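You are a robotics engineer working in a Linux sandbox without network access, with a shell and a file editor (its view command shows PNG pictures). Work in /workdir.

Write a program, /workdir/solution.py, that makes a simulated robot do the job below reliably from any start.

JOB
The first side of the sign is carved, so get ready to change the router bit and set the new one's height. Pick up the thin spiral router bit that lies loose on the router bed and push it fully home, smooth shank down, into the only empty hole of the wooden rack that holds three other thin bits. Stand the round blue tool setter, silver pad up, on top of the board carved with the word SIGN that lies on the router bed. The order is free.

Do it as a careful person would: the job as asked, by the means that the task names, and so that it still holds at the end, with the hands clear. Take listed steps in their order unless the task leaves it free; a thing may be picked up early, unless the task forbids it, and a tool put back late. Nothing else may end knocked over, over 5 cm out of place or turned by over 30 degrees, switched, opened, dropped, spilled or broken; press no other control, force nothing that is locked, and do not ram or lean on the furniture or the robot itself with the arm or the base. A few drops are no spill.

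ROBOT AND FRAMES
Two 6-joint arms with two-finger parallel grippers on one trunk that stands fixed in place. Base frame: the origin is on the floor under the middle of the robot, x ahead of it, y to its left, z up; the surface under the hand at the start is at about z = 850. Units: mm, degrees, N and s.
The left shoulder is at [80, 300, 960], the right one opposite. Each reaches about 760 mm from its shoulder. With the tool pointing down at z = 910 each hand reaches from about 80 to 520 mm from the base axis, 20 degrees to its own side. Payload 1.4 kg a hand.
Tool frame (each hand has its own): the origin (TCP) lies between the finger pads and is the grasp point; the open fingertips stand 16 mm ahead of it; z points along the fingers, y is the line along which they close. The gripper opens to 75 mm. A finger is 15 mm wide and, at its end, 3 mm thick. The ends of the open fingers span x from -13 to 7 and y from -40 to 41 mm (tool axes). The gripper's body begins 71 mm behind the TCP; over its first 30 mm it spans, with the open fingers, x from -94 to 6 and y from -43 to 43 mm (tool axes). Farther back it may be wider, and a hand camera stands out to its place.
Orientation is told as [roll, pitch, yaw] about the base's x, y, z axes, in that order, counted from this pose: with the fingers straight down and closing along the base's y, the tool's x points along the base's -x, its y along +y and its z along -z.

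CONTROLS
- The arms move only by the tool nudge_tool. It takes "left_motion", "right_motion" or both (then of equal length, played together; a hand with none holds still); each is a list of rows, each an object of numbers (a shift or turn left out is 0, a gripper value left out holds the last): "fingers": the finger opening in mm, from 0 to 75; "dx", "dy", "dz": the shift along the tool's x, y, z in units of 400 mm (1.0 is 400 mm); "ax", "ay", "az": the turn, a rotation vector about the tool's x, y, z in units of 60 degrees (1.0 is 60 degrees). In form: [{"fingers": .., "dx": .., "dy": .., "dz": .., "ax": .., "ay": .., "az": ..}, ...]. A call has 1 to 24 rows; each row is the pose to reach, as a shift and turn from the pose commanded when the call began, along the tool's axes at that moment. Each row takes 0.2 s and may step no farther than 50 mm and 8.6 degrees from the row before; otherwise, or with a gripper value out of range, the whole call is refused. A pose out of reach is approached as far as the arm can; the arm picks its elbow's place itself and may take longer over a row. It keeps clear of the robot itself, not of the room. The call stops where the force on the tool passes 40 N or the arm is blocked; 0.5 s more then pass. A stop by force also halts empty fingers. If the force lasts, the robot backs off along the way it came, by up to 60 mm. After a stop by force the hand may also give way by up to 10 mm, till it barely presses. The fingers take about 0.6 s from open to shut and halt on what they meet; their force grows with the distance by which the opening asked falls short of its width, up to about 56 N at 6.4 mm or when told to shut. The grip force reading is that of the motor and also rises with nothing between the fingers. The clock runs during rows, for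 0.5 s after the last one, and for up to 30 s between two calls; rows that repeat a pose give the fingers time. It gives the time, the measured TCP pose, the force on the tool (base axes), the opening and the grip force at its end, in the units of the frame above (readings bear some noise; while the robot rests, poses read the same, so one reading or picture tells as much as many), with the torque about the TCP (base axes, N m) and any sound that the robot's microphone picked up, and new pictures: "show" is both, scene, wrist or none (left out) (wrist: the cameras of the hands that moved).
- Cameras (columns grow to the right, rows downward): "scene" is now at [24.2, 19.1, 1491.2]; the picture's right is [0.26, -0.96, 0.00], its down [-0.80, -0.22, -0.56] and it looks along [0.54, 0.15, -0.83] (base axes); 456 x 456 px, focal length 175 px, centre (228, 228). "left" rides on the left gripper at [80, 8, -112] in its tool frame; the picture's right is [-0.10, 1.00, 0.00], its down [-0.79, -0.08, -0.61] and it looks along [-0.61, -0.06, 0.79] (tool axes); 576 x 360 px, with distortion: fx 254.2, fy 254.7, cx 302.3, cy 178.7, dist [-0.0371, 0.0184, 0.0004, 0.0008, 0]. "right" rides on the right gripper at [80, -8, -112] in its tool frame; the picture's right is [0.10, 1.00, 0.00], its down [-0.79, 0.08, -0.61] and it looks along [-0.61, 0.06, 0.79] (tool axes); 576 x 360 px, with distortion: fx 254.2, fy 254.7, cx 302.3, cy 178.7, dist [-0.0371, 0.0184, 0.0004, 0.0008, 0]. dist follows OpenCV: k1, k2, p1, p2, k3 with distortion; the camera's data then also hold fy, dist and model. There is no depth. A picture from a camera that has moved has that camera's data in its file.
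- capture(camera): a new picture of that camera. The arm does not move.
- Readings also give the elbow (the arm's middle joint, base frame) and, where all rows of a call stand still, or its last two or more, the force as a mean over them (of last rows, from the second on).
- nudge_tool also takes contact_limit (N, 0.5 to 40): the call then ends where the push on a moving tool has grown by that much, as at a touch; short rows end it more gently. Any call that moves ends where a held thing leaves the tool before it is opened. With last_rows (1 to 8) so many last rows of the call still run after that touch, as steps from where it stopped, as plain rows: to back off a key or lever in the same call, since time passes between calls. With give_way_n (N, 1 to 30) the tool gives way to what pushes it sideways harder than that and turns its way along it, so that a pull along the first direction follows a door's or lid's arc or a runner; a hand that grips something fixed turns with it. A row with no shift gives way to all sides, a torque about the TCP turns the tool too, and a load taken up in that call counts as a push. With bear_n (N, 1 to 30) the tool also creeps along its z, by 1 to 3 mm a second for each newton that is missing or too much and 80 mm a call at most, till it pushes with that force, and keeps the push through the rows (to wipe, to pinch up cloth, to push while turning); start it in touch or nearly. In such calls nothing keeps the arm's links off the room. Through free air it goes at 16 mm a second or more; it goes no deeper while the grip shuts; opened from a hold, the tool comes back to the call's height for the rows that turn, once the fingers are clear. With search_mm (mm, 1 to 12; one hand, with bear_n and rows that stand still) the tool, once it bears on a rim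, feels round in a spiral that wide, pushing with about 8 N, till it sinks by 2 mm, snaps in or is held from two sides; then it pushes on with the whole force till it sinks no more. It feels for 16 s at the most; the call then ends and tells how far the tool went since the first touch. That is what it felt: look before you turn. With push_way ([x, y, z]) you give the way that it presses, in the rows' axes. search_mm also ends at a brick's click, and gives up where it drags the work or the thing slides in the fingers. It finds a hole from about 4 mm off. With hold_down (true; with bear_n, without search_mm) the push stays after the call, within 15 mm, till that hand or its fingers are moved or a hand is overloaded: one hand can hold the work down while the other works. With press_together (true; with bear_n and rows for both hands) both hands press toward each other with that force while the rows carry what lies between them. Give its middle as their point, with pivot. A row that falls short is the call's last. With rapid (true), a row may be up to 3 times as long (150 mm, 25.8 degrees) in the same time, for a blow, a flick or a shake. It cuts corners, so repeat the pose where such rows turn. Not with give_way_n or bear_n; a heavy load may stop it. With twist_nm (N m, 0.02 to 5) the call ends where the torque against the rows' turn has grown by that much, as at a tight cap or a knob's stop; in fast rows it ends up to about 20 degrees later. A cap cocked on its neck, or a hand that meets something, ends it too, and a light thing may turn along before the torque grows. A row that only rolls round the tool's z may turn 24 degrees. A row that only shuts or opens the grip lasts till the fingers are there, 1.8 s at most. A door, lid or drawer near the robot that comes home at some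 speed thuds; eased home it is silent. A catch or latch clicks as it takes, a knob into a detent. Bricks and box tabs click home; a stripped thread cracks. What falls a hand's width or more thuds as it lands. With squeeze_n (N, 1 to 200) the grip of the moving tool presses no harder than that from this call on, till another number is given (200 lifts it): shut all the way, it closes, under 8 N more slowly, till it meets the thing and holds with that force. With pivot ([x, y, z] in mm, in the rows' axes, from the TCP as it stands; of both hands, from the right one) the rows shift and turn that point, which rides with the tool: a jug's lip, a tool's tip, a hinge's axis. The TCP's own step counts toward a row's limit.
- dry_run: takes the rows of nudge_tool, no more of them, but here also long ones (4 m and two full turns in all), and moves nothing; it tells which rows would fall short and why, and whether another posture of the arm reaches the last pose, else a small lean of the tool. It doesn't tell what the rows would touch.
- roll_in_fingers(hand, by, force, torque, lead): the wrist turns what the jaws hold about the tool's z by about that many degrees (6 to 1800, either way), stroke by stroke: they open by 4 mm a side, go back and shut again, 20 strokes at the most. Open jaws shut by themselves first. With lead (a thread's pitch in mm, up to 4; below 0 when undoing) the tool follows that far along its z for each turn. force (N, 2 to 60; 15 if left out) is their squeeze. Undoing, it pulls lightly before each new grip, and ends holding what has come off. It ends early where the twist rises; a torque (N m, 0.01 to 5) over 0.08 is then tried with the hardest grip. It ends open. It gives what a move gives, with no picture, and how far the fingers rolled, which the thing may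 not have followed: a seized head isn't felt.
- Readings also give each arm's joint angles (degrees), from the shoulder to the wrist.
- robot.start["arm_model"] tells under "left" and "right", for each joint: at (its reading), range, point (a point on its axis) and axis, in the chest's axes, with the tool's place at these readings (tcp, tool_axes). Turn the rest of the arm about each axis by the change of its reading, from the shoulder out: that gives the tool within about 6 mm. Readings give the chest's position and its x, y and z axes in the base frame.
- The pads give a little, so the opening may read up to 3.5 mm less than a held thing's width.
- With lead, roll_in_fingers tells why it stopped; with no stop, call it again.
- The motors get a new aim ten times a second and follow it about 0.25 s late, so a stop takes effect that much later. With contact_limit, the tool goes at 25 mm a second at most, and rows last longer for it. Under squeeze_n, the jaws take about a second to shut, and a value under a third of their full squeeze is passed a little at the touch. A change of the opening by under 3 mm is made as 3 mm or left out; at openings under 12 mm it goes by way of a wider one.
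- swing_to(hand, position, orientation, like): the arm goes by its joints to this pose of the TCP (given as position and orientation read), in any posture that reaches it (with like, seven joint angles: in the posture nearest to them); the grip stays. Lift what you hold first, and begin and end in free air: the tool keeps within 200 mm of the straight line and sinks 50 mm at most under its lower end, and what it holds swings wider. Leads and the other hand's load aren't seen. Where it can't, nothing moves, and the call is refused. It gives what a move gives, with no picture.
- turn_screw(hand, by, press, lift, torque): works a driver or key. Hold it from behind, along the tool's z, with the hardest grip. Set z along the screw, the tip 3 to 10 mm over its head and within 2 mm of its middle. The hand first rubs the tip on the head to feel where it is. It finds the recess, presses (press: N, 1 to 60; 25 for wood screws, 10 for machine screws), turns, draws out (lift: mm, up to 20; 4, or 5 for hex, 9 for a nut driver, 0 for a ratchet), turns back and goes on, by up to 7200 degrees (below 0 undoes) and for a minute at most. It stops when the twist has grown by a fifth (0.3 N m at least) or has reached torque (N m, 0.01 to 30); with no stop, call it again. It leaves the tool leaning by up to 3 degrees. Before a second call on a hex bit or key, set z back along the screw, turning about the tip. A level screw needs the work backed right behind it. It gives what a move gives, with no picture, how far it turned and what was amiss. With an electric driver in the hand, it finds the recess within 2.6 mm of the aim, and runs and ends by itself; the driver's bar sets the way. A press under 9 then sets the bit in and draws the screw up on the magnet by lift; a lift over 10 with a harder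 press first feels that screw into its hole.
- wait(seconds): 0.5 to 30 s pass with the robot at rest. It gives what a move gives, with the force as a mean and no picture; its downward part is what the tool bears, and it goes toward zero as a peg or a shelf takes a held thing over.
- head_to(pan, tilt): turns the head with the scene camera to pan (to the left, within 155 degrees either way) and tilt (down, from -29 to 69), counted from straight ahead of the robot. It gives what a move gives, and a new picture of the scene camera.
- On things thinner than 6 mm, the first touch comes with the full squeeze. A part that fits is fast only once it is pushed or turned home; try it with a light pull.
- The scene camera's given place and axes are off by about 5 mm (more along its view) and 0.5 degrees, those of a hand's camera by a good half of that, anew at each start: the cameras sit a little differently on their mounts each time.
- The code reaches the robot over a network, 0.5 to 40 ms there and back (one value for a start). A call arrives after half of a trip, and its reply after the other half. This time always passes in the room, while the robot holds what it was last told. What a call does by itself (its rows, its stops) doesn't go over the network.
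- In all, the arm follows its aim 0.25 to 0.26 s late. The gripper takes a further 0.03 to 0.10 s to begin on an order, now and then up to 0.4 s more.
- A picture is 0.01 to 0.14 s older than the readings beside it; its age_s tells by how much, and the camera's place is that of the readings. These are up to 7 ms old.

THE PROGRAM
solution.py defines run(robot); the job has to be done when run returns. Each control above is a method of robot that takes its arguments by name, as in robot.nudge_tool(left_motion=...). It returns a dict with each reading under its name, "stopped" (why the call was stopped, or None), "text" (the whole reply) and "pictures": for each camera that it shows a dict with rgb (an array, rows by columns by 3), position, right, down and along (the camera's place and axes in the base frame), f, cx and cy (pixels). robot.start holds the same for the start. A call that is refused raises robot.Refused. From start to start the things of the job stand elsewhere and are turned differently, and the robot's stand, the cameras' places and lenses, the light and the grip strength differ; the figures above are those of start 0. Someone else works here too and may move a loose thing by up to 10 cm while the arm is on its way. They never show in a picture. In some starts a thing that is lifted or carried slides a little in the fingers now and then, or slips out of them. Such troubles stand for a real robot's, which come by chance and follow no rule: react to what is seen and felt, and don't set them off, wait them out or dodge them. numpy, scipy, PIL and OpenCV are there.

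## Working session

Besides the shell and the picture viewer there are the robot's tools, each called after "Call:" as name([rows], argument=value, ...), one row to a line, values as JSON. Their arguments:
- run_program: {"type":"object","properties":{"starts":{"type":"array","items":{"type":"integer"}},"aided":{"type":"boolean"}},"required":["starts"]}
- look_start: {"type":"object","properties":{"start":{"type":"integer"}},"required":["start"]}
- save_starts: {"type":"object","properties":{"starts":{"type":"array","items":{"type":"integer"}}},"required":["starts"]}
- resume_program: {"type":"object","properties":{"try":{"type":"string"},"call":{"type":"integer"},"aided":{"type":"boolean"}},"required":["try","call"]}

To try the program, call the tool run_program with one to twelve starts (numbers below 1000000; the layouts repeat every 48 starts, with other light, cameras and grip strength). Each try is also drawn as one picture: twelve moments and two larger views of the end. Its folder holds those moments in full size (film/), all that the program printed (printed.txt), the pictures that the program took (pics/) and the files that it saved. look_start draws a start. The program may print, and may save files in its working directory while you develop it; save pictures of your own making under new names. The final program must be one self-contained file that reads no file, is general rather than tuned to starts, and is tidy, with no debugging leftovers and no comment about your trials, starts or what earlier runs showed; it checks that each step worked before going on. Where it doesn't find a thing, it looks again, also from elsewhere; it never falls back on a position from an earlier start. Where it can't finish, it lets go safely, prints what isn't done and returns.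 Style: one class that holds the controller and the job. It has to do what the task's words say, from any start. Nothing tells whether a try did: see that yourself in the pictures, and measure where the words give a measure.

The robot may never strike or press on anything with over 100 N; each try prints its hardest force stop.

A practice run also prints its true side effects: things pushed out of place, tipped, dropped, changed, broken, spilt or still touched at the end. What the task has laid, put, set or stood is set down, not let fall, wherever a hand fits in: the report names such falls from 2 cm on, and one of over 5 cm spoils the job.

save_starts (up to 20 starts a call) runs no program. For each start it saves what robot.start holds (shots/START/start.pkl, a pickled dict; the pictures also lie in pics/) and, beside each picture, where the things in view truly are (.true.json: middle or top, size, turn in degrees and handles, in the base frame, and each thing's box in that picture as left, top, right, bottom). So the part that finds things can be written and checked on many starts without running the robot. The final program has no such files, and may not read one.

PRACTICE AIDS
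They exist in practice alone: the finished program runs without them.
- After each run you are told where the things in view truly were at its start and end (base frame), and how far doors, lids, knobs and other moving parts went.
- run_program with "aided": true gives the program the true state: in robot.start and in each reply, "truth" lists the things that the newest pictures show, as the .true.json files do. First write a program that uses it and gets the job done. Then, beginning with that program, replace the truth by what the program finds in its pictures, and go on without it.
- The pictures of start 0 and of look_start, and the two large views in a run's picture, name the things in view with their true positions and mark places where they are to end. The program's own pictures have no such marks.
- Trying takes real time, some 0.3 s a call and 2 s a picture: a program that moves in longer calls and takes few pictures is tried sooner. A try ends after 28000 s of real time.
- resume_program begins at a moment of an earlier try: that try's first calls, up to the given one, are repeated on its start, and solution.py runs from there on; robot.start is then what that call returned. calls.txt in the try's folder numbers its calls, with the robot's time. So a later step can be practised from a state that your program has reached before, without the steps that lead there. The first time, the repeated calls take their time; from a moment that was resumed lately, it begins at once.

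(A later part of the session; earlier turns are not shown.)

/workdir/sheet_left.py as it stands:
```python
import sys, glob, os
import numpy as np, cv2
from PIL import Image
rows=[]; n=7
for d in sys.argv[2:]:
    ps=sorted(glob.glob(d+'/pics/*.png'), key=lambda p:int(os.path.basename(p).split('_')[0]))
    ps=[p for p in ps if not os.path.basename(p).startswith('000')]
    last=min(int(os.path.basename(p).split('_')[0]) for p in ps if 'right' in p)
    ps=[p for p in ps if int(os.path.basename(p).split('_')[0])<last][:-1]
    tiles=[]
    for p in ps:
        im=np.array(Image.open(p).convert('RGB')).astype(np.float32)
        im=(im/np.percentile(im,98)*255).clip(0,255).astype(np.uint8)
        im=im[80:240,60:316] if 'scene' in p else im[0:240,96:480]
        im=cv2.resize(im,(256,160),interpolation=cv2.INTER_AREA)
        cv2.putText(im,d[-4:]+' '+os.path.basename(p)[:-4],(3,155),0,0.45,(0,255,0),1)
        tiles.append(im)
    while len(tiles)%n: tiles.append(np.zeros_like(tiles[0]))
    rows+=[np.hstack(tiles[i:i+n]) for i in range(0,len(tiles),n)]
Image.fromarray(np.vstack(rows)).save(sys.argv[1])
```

View /workdir/chk_b.png

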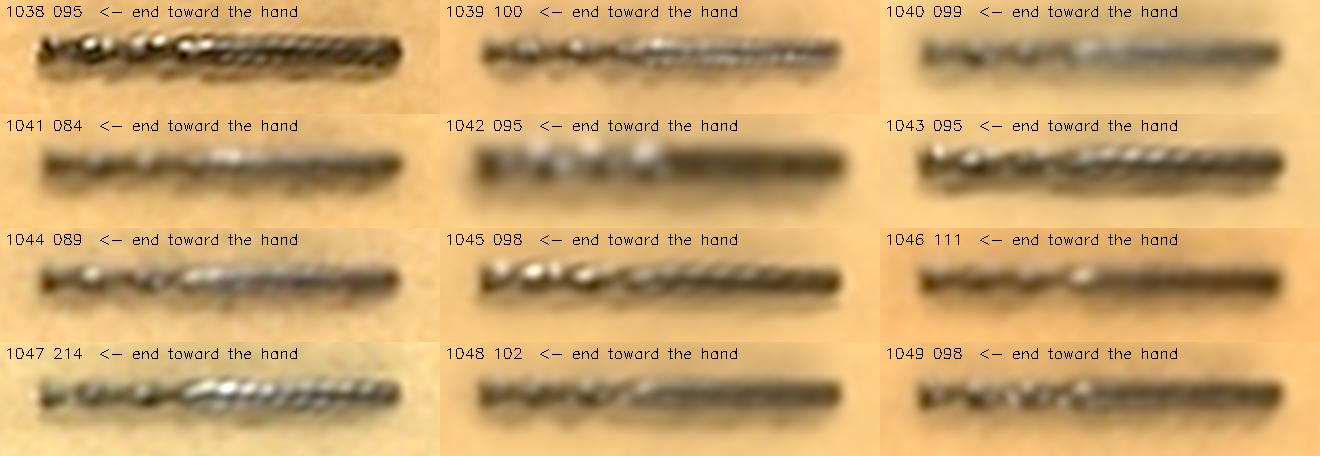

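View /workdir/s1.png

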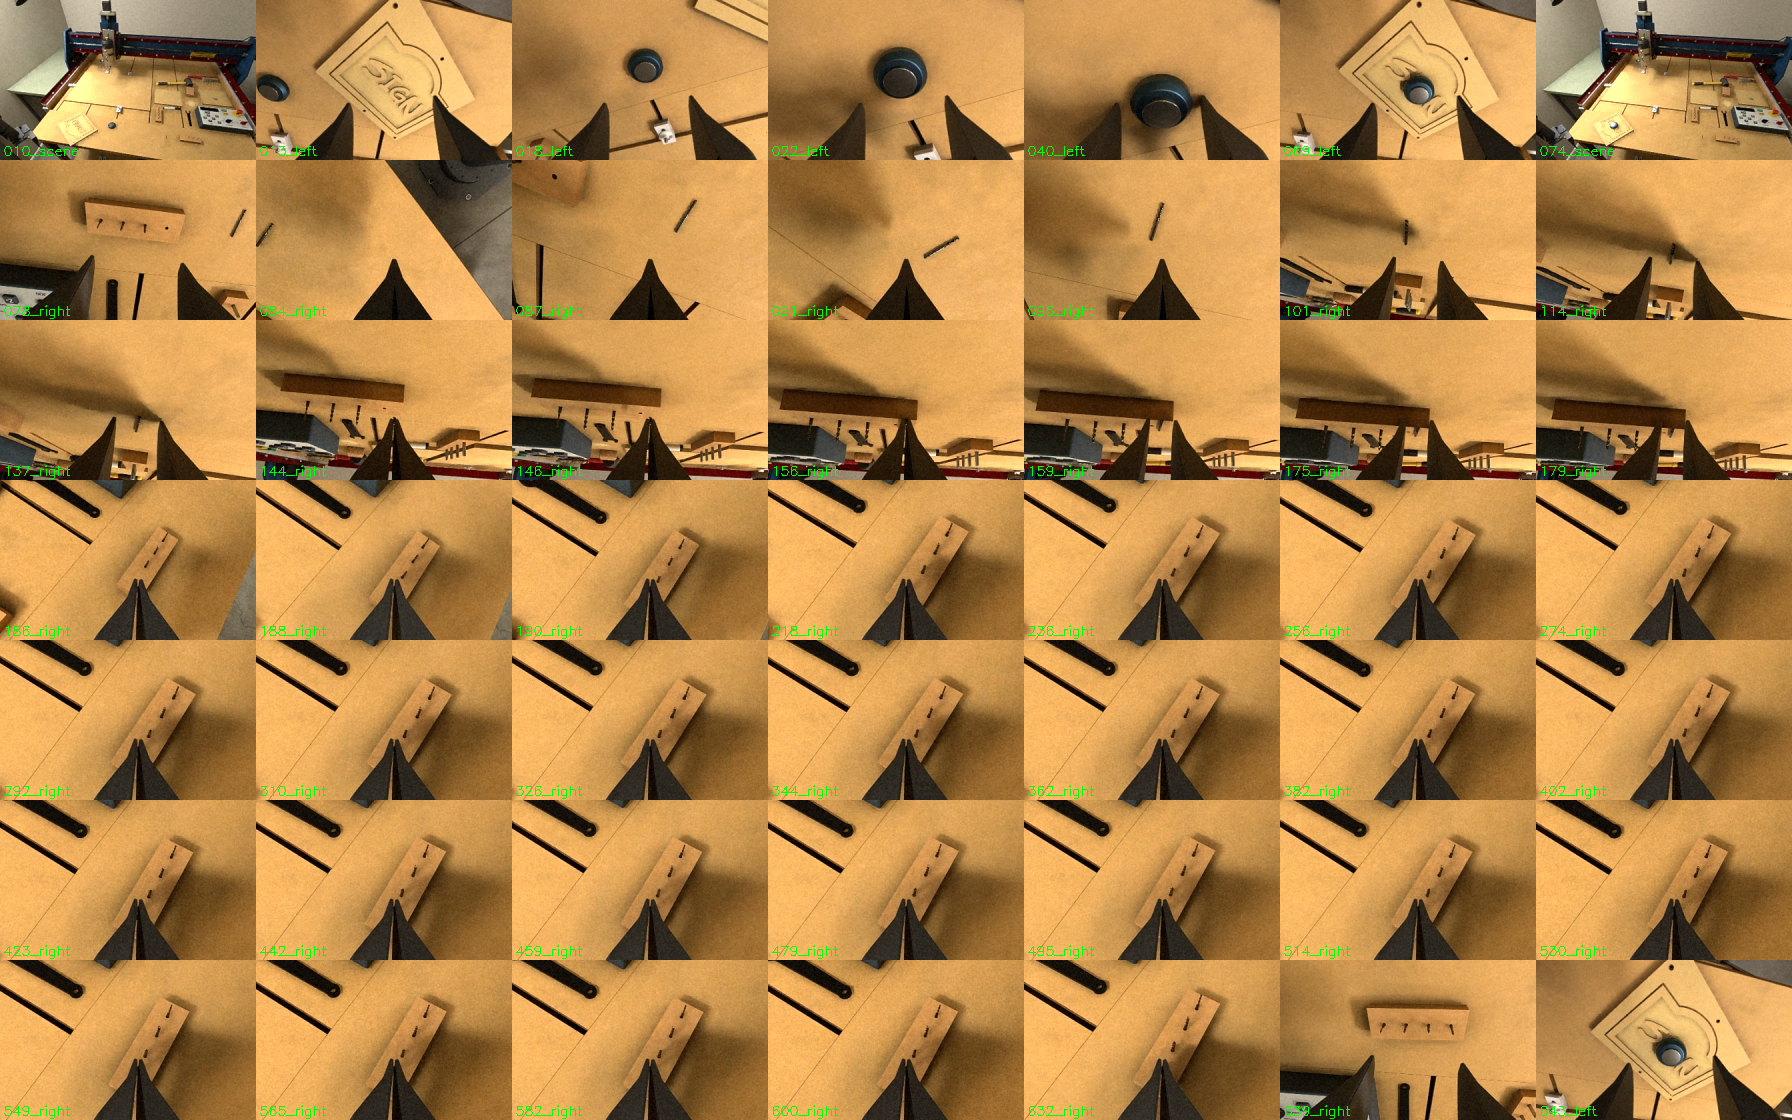

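View /workdir/s2.png

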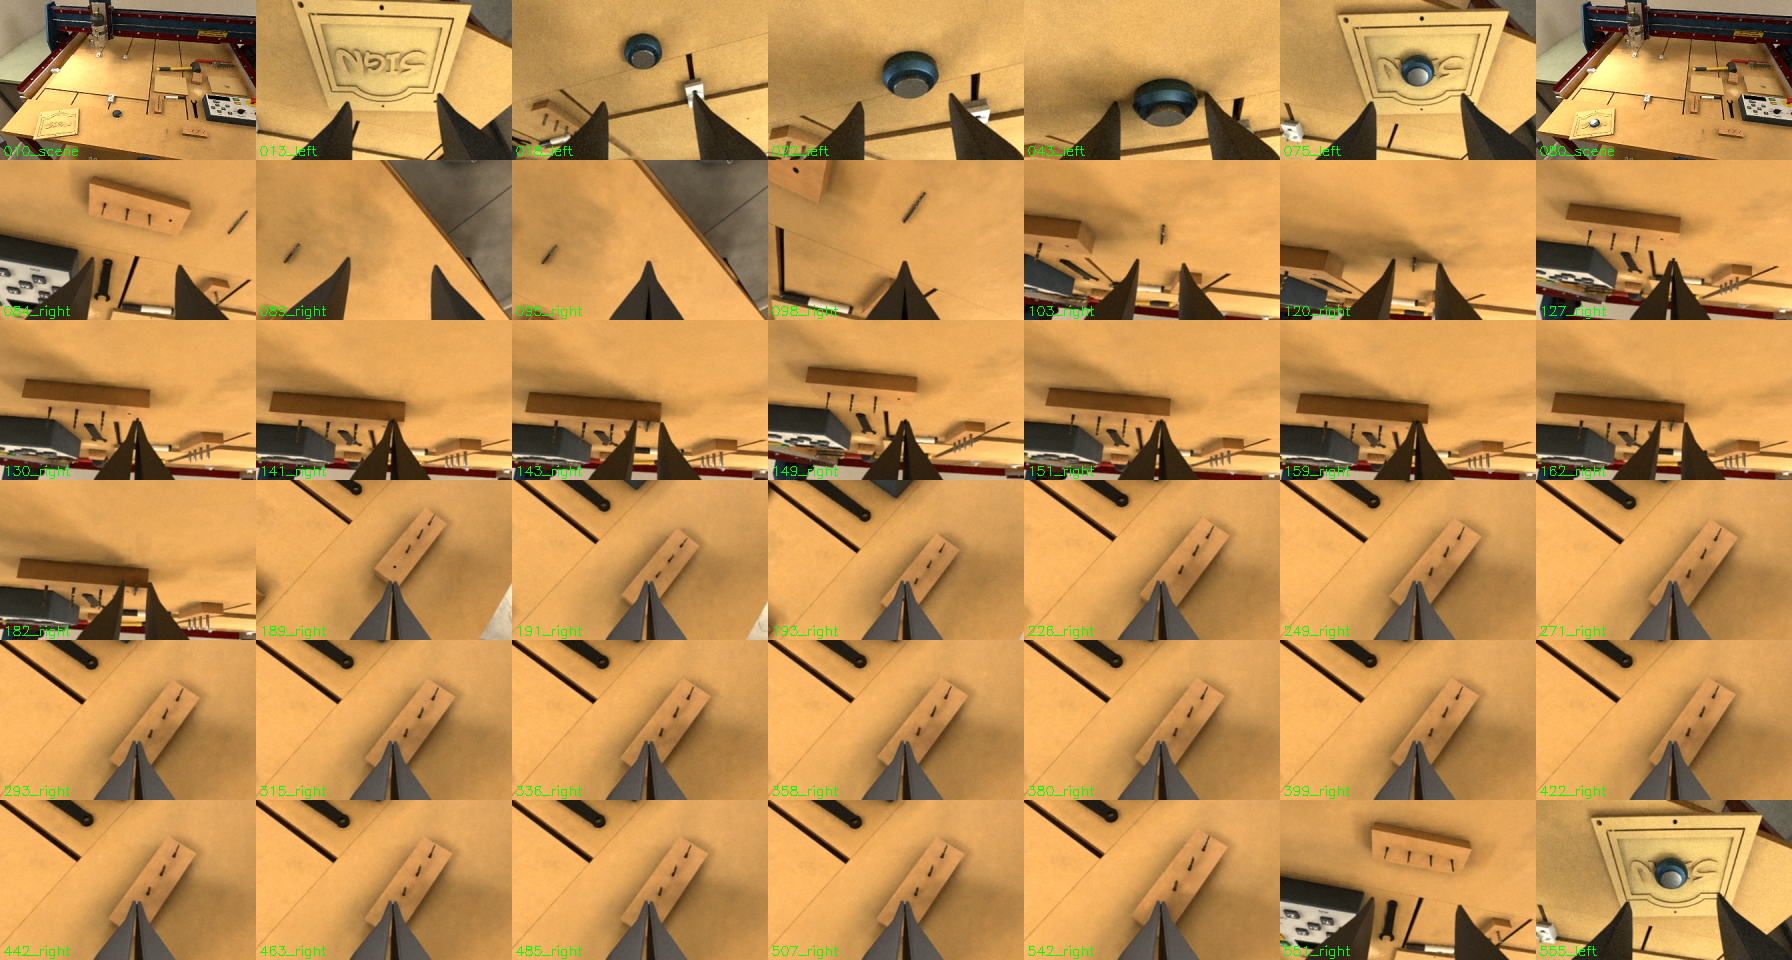

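```bash
cd /workdir && python3 sheet_left.py s3.png runs/067_start1046 runs/067_start1047; awk '{print $1,$2,$4}' runs/067_start1047/calls.txt | grep -E "capture|head_to" | head -32 | tr '\n' ';'
```

```text
8 12.0 head_to;11 15.5 capture;15 22.6 capture;19 25.9 capture;23 29.5 capture;27 33.8 capture;31 37.6 capture;34 39.8 capture;48 51.8 capture;56 65.0 head_to;59 68.5 capture;63 74.3 capture;66 76.5 capture;80 88.5 capture;87 101.0 head_to;90 104.4 capture;94 110.7 capture;97 113.0 capture;111 125.0 capture;119 137.3 head_to;122 140.7 capture;126 146.5 capture;129 148.6 capture;143 160.6 capture;167 185.3 capture;171 192.4 head_to;174 199.0 capture;179 207.2 capture;183 212.1 capture;186 214.6 capture;190 219.1 capture;206 232.7 capture;
```

View /workdir/s3.png

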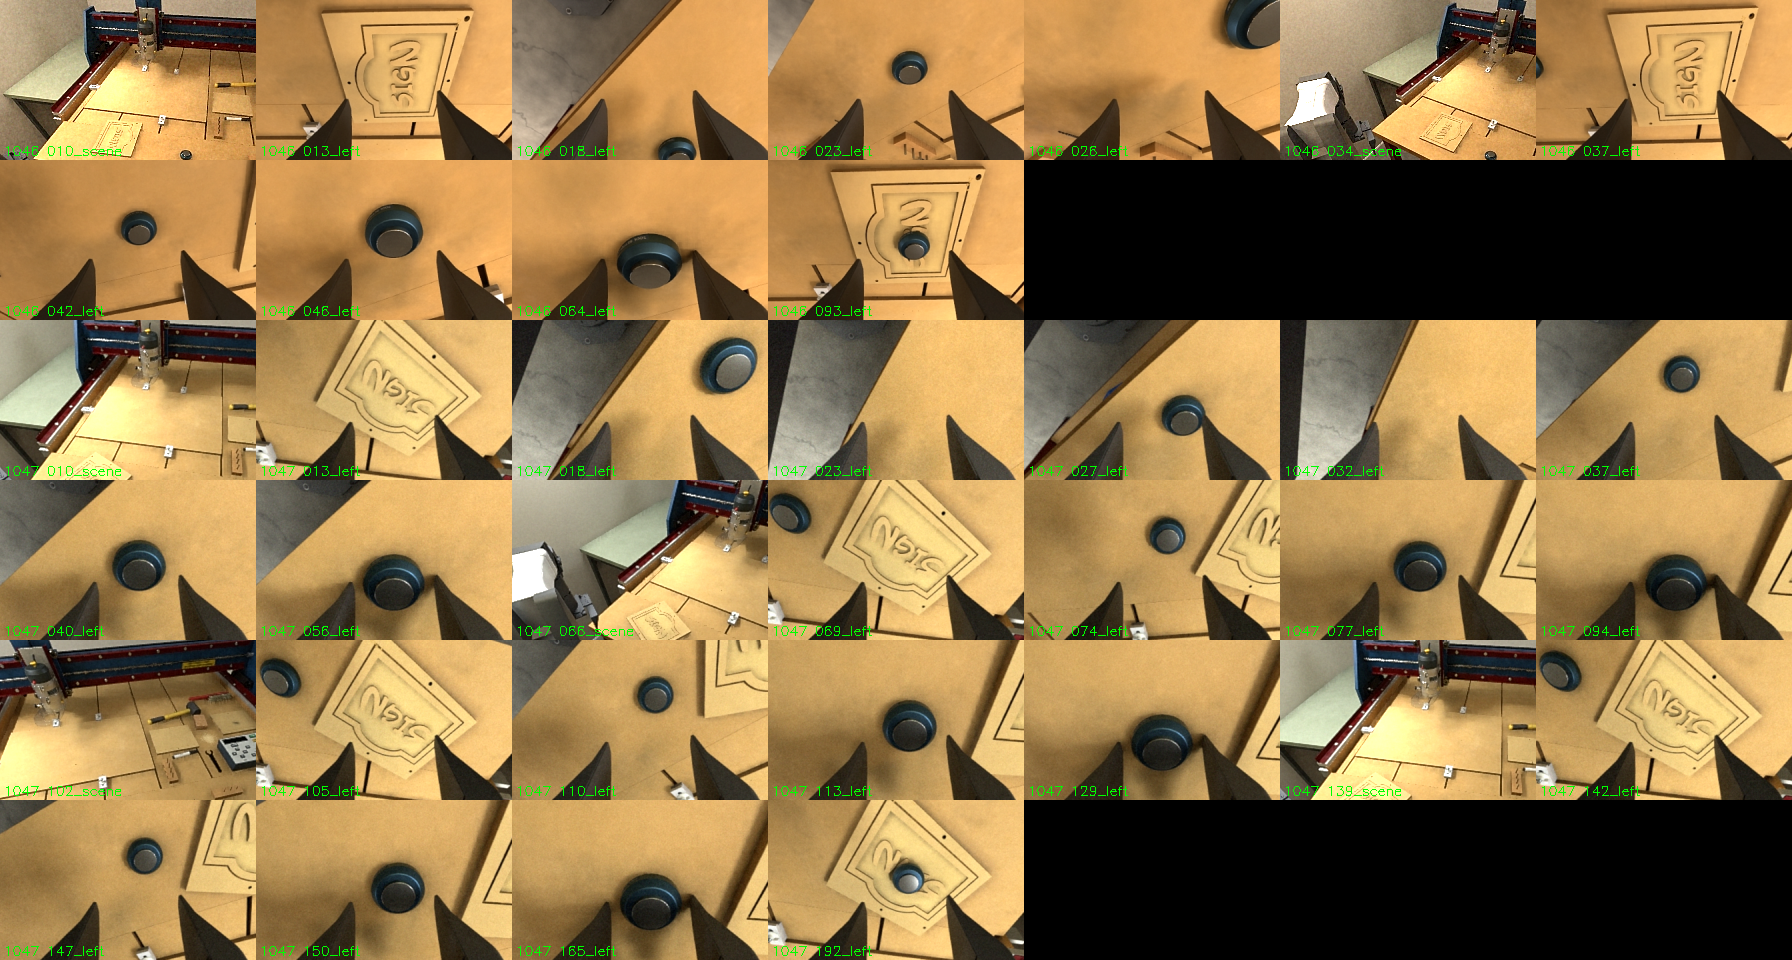

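View /workdir/chk_f.png

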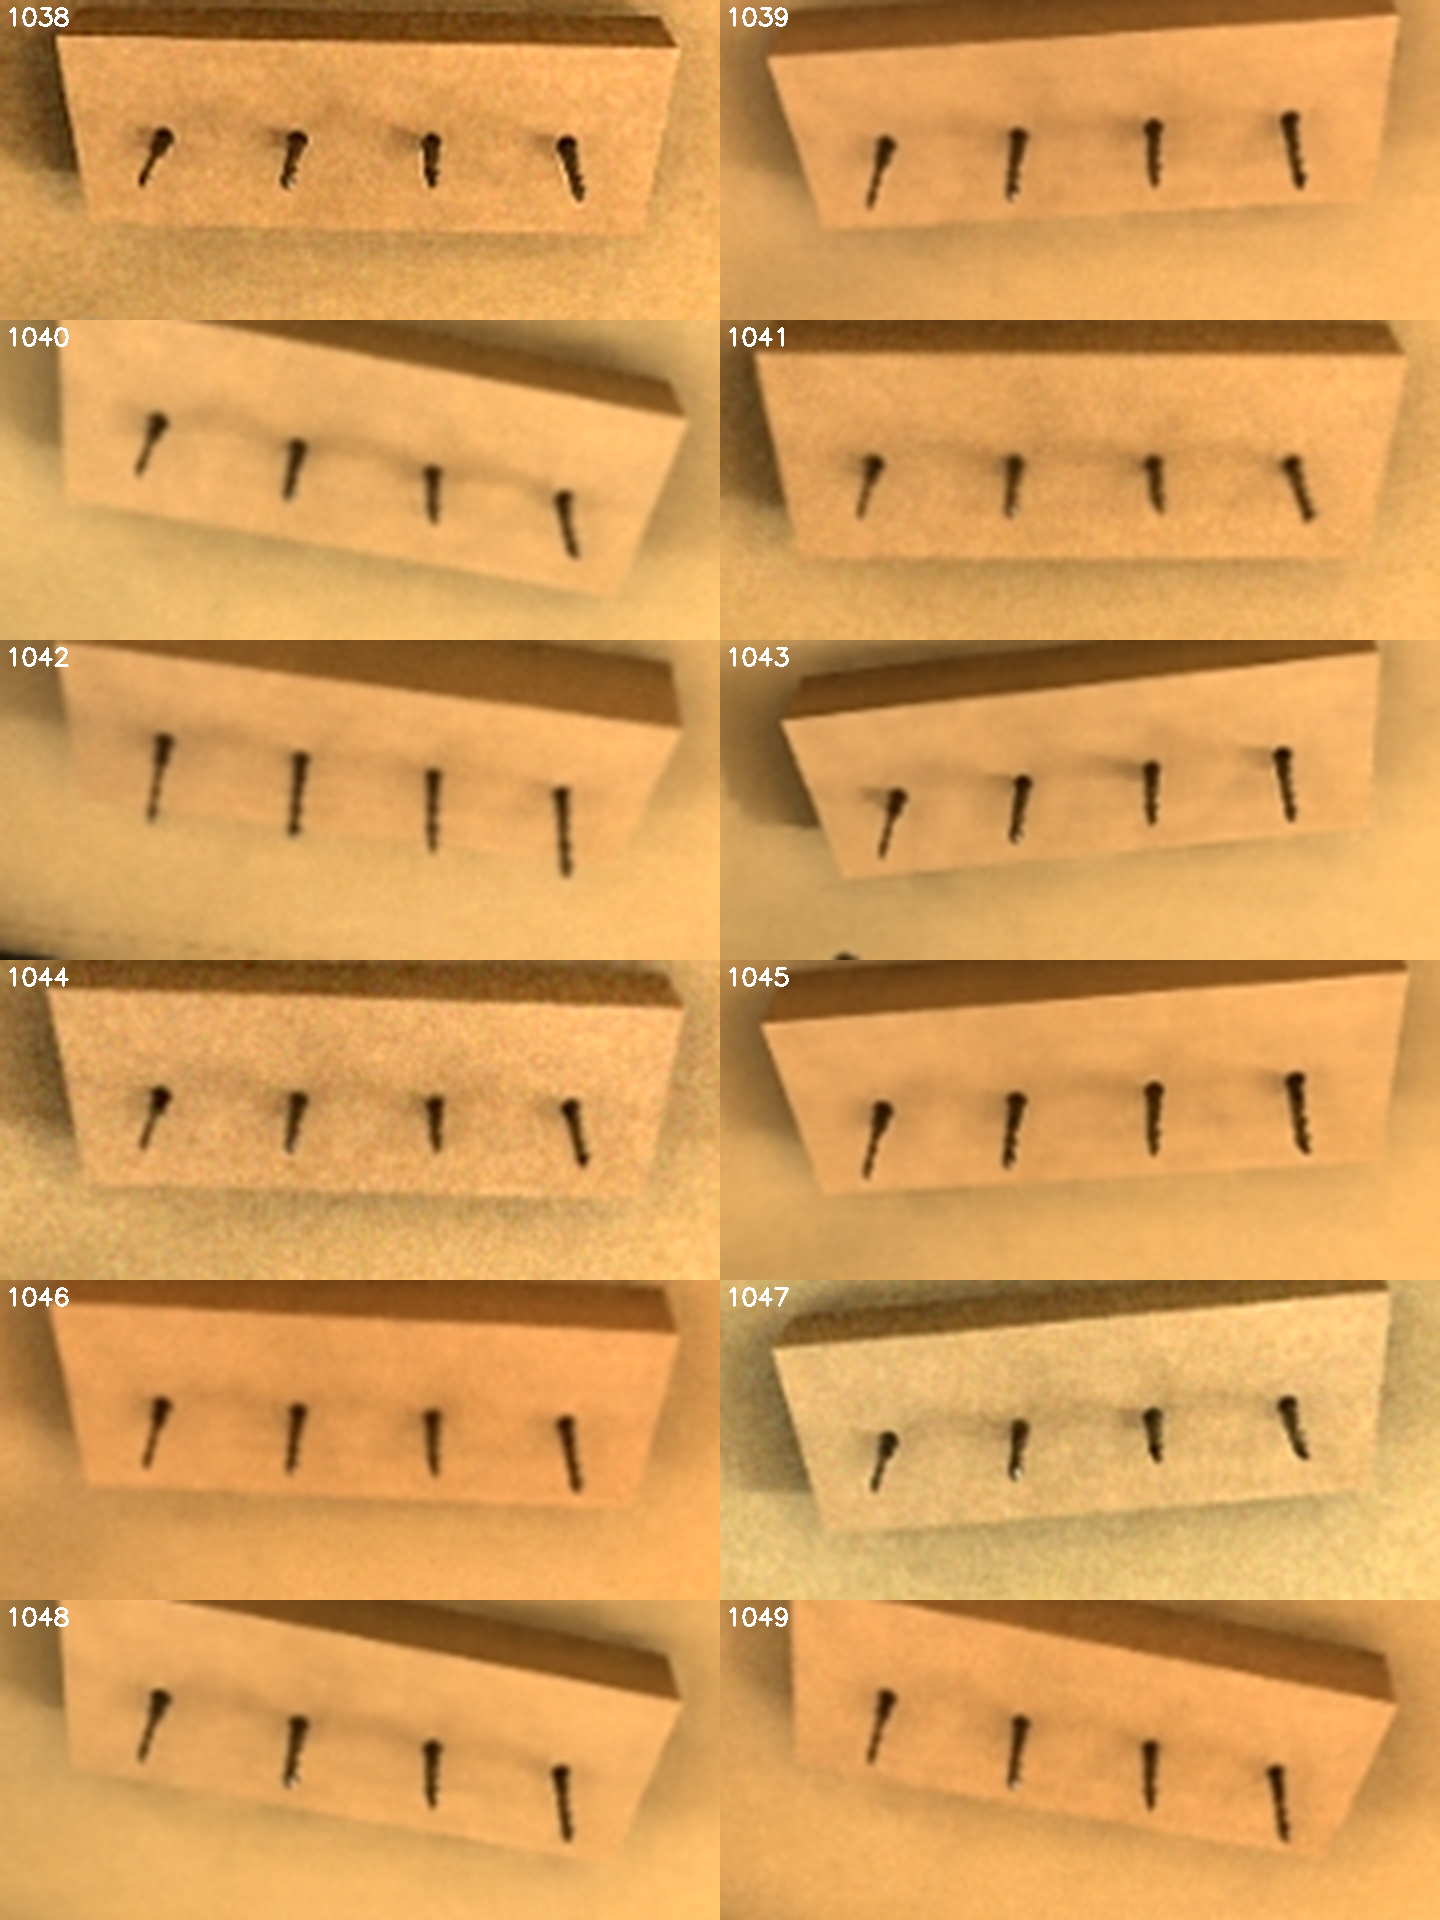

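```bash
cd /workdir && cmp solution.py runs/067_start1049/solution.py && echo same && python3 -m py_compile solution.py && echo compiles
```

```text
same
compiles
```

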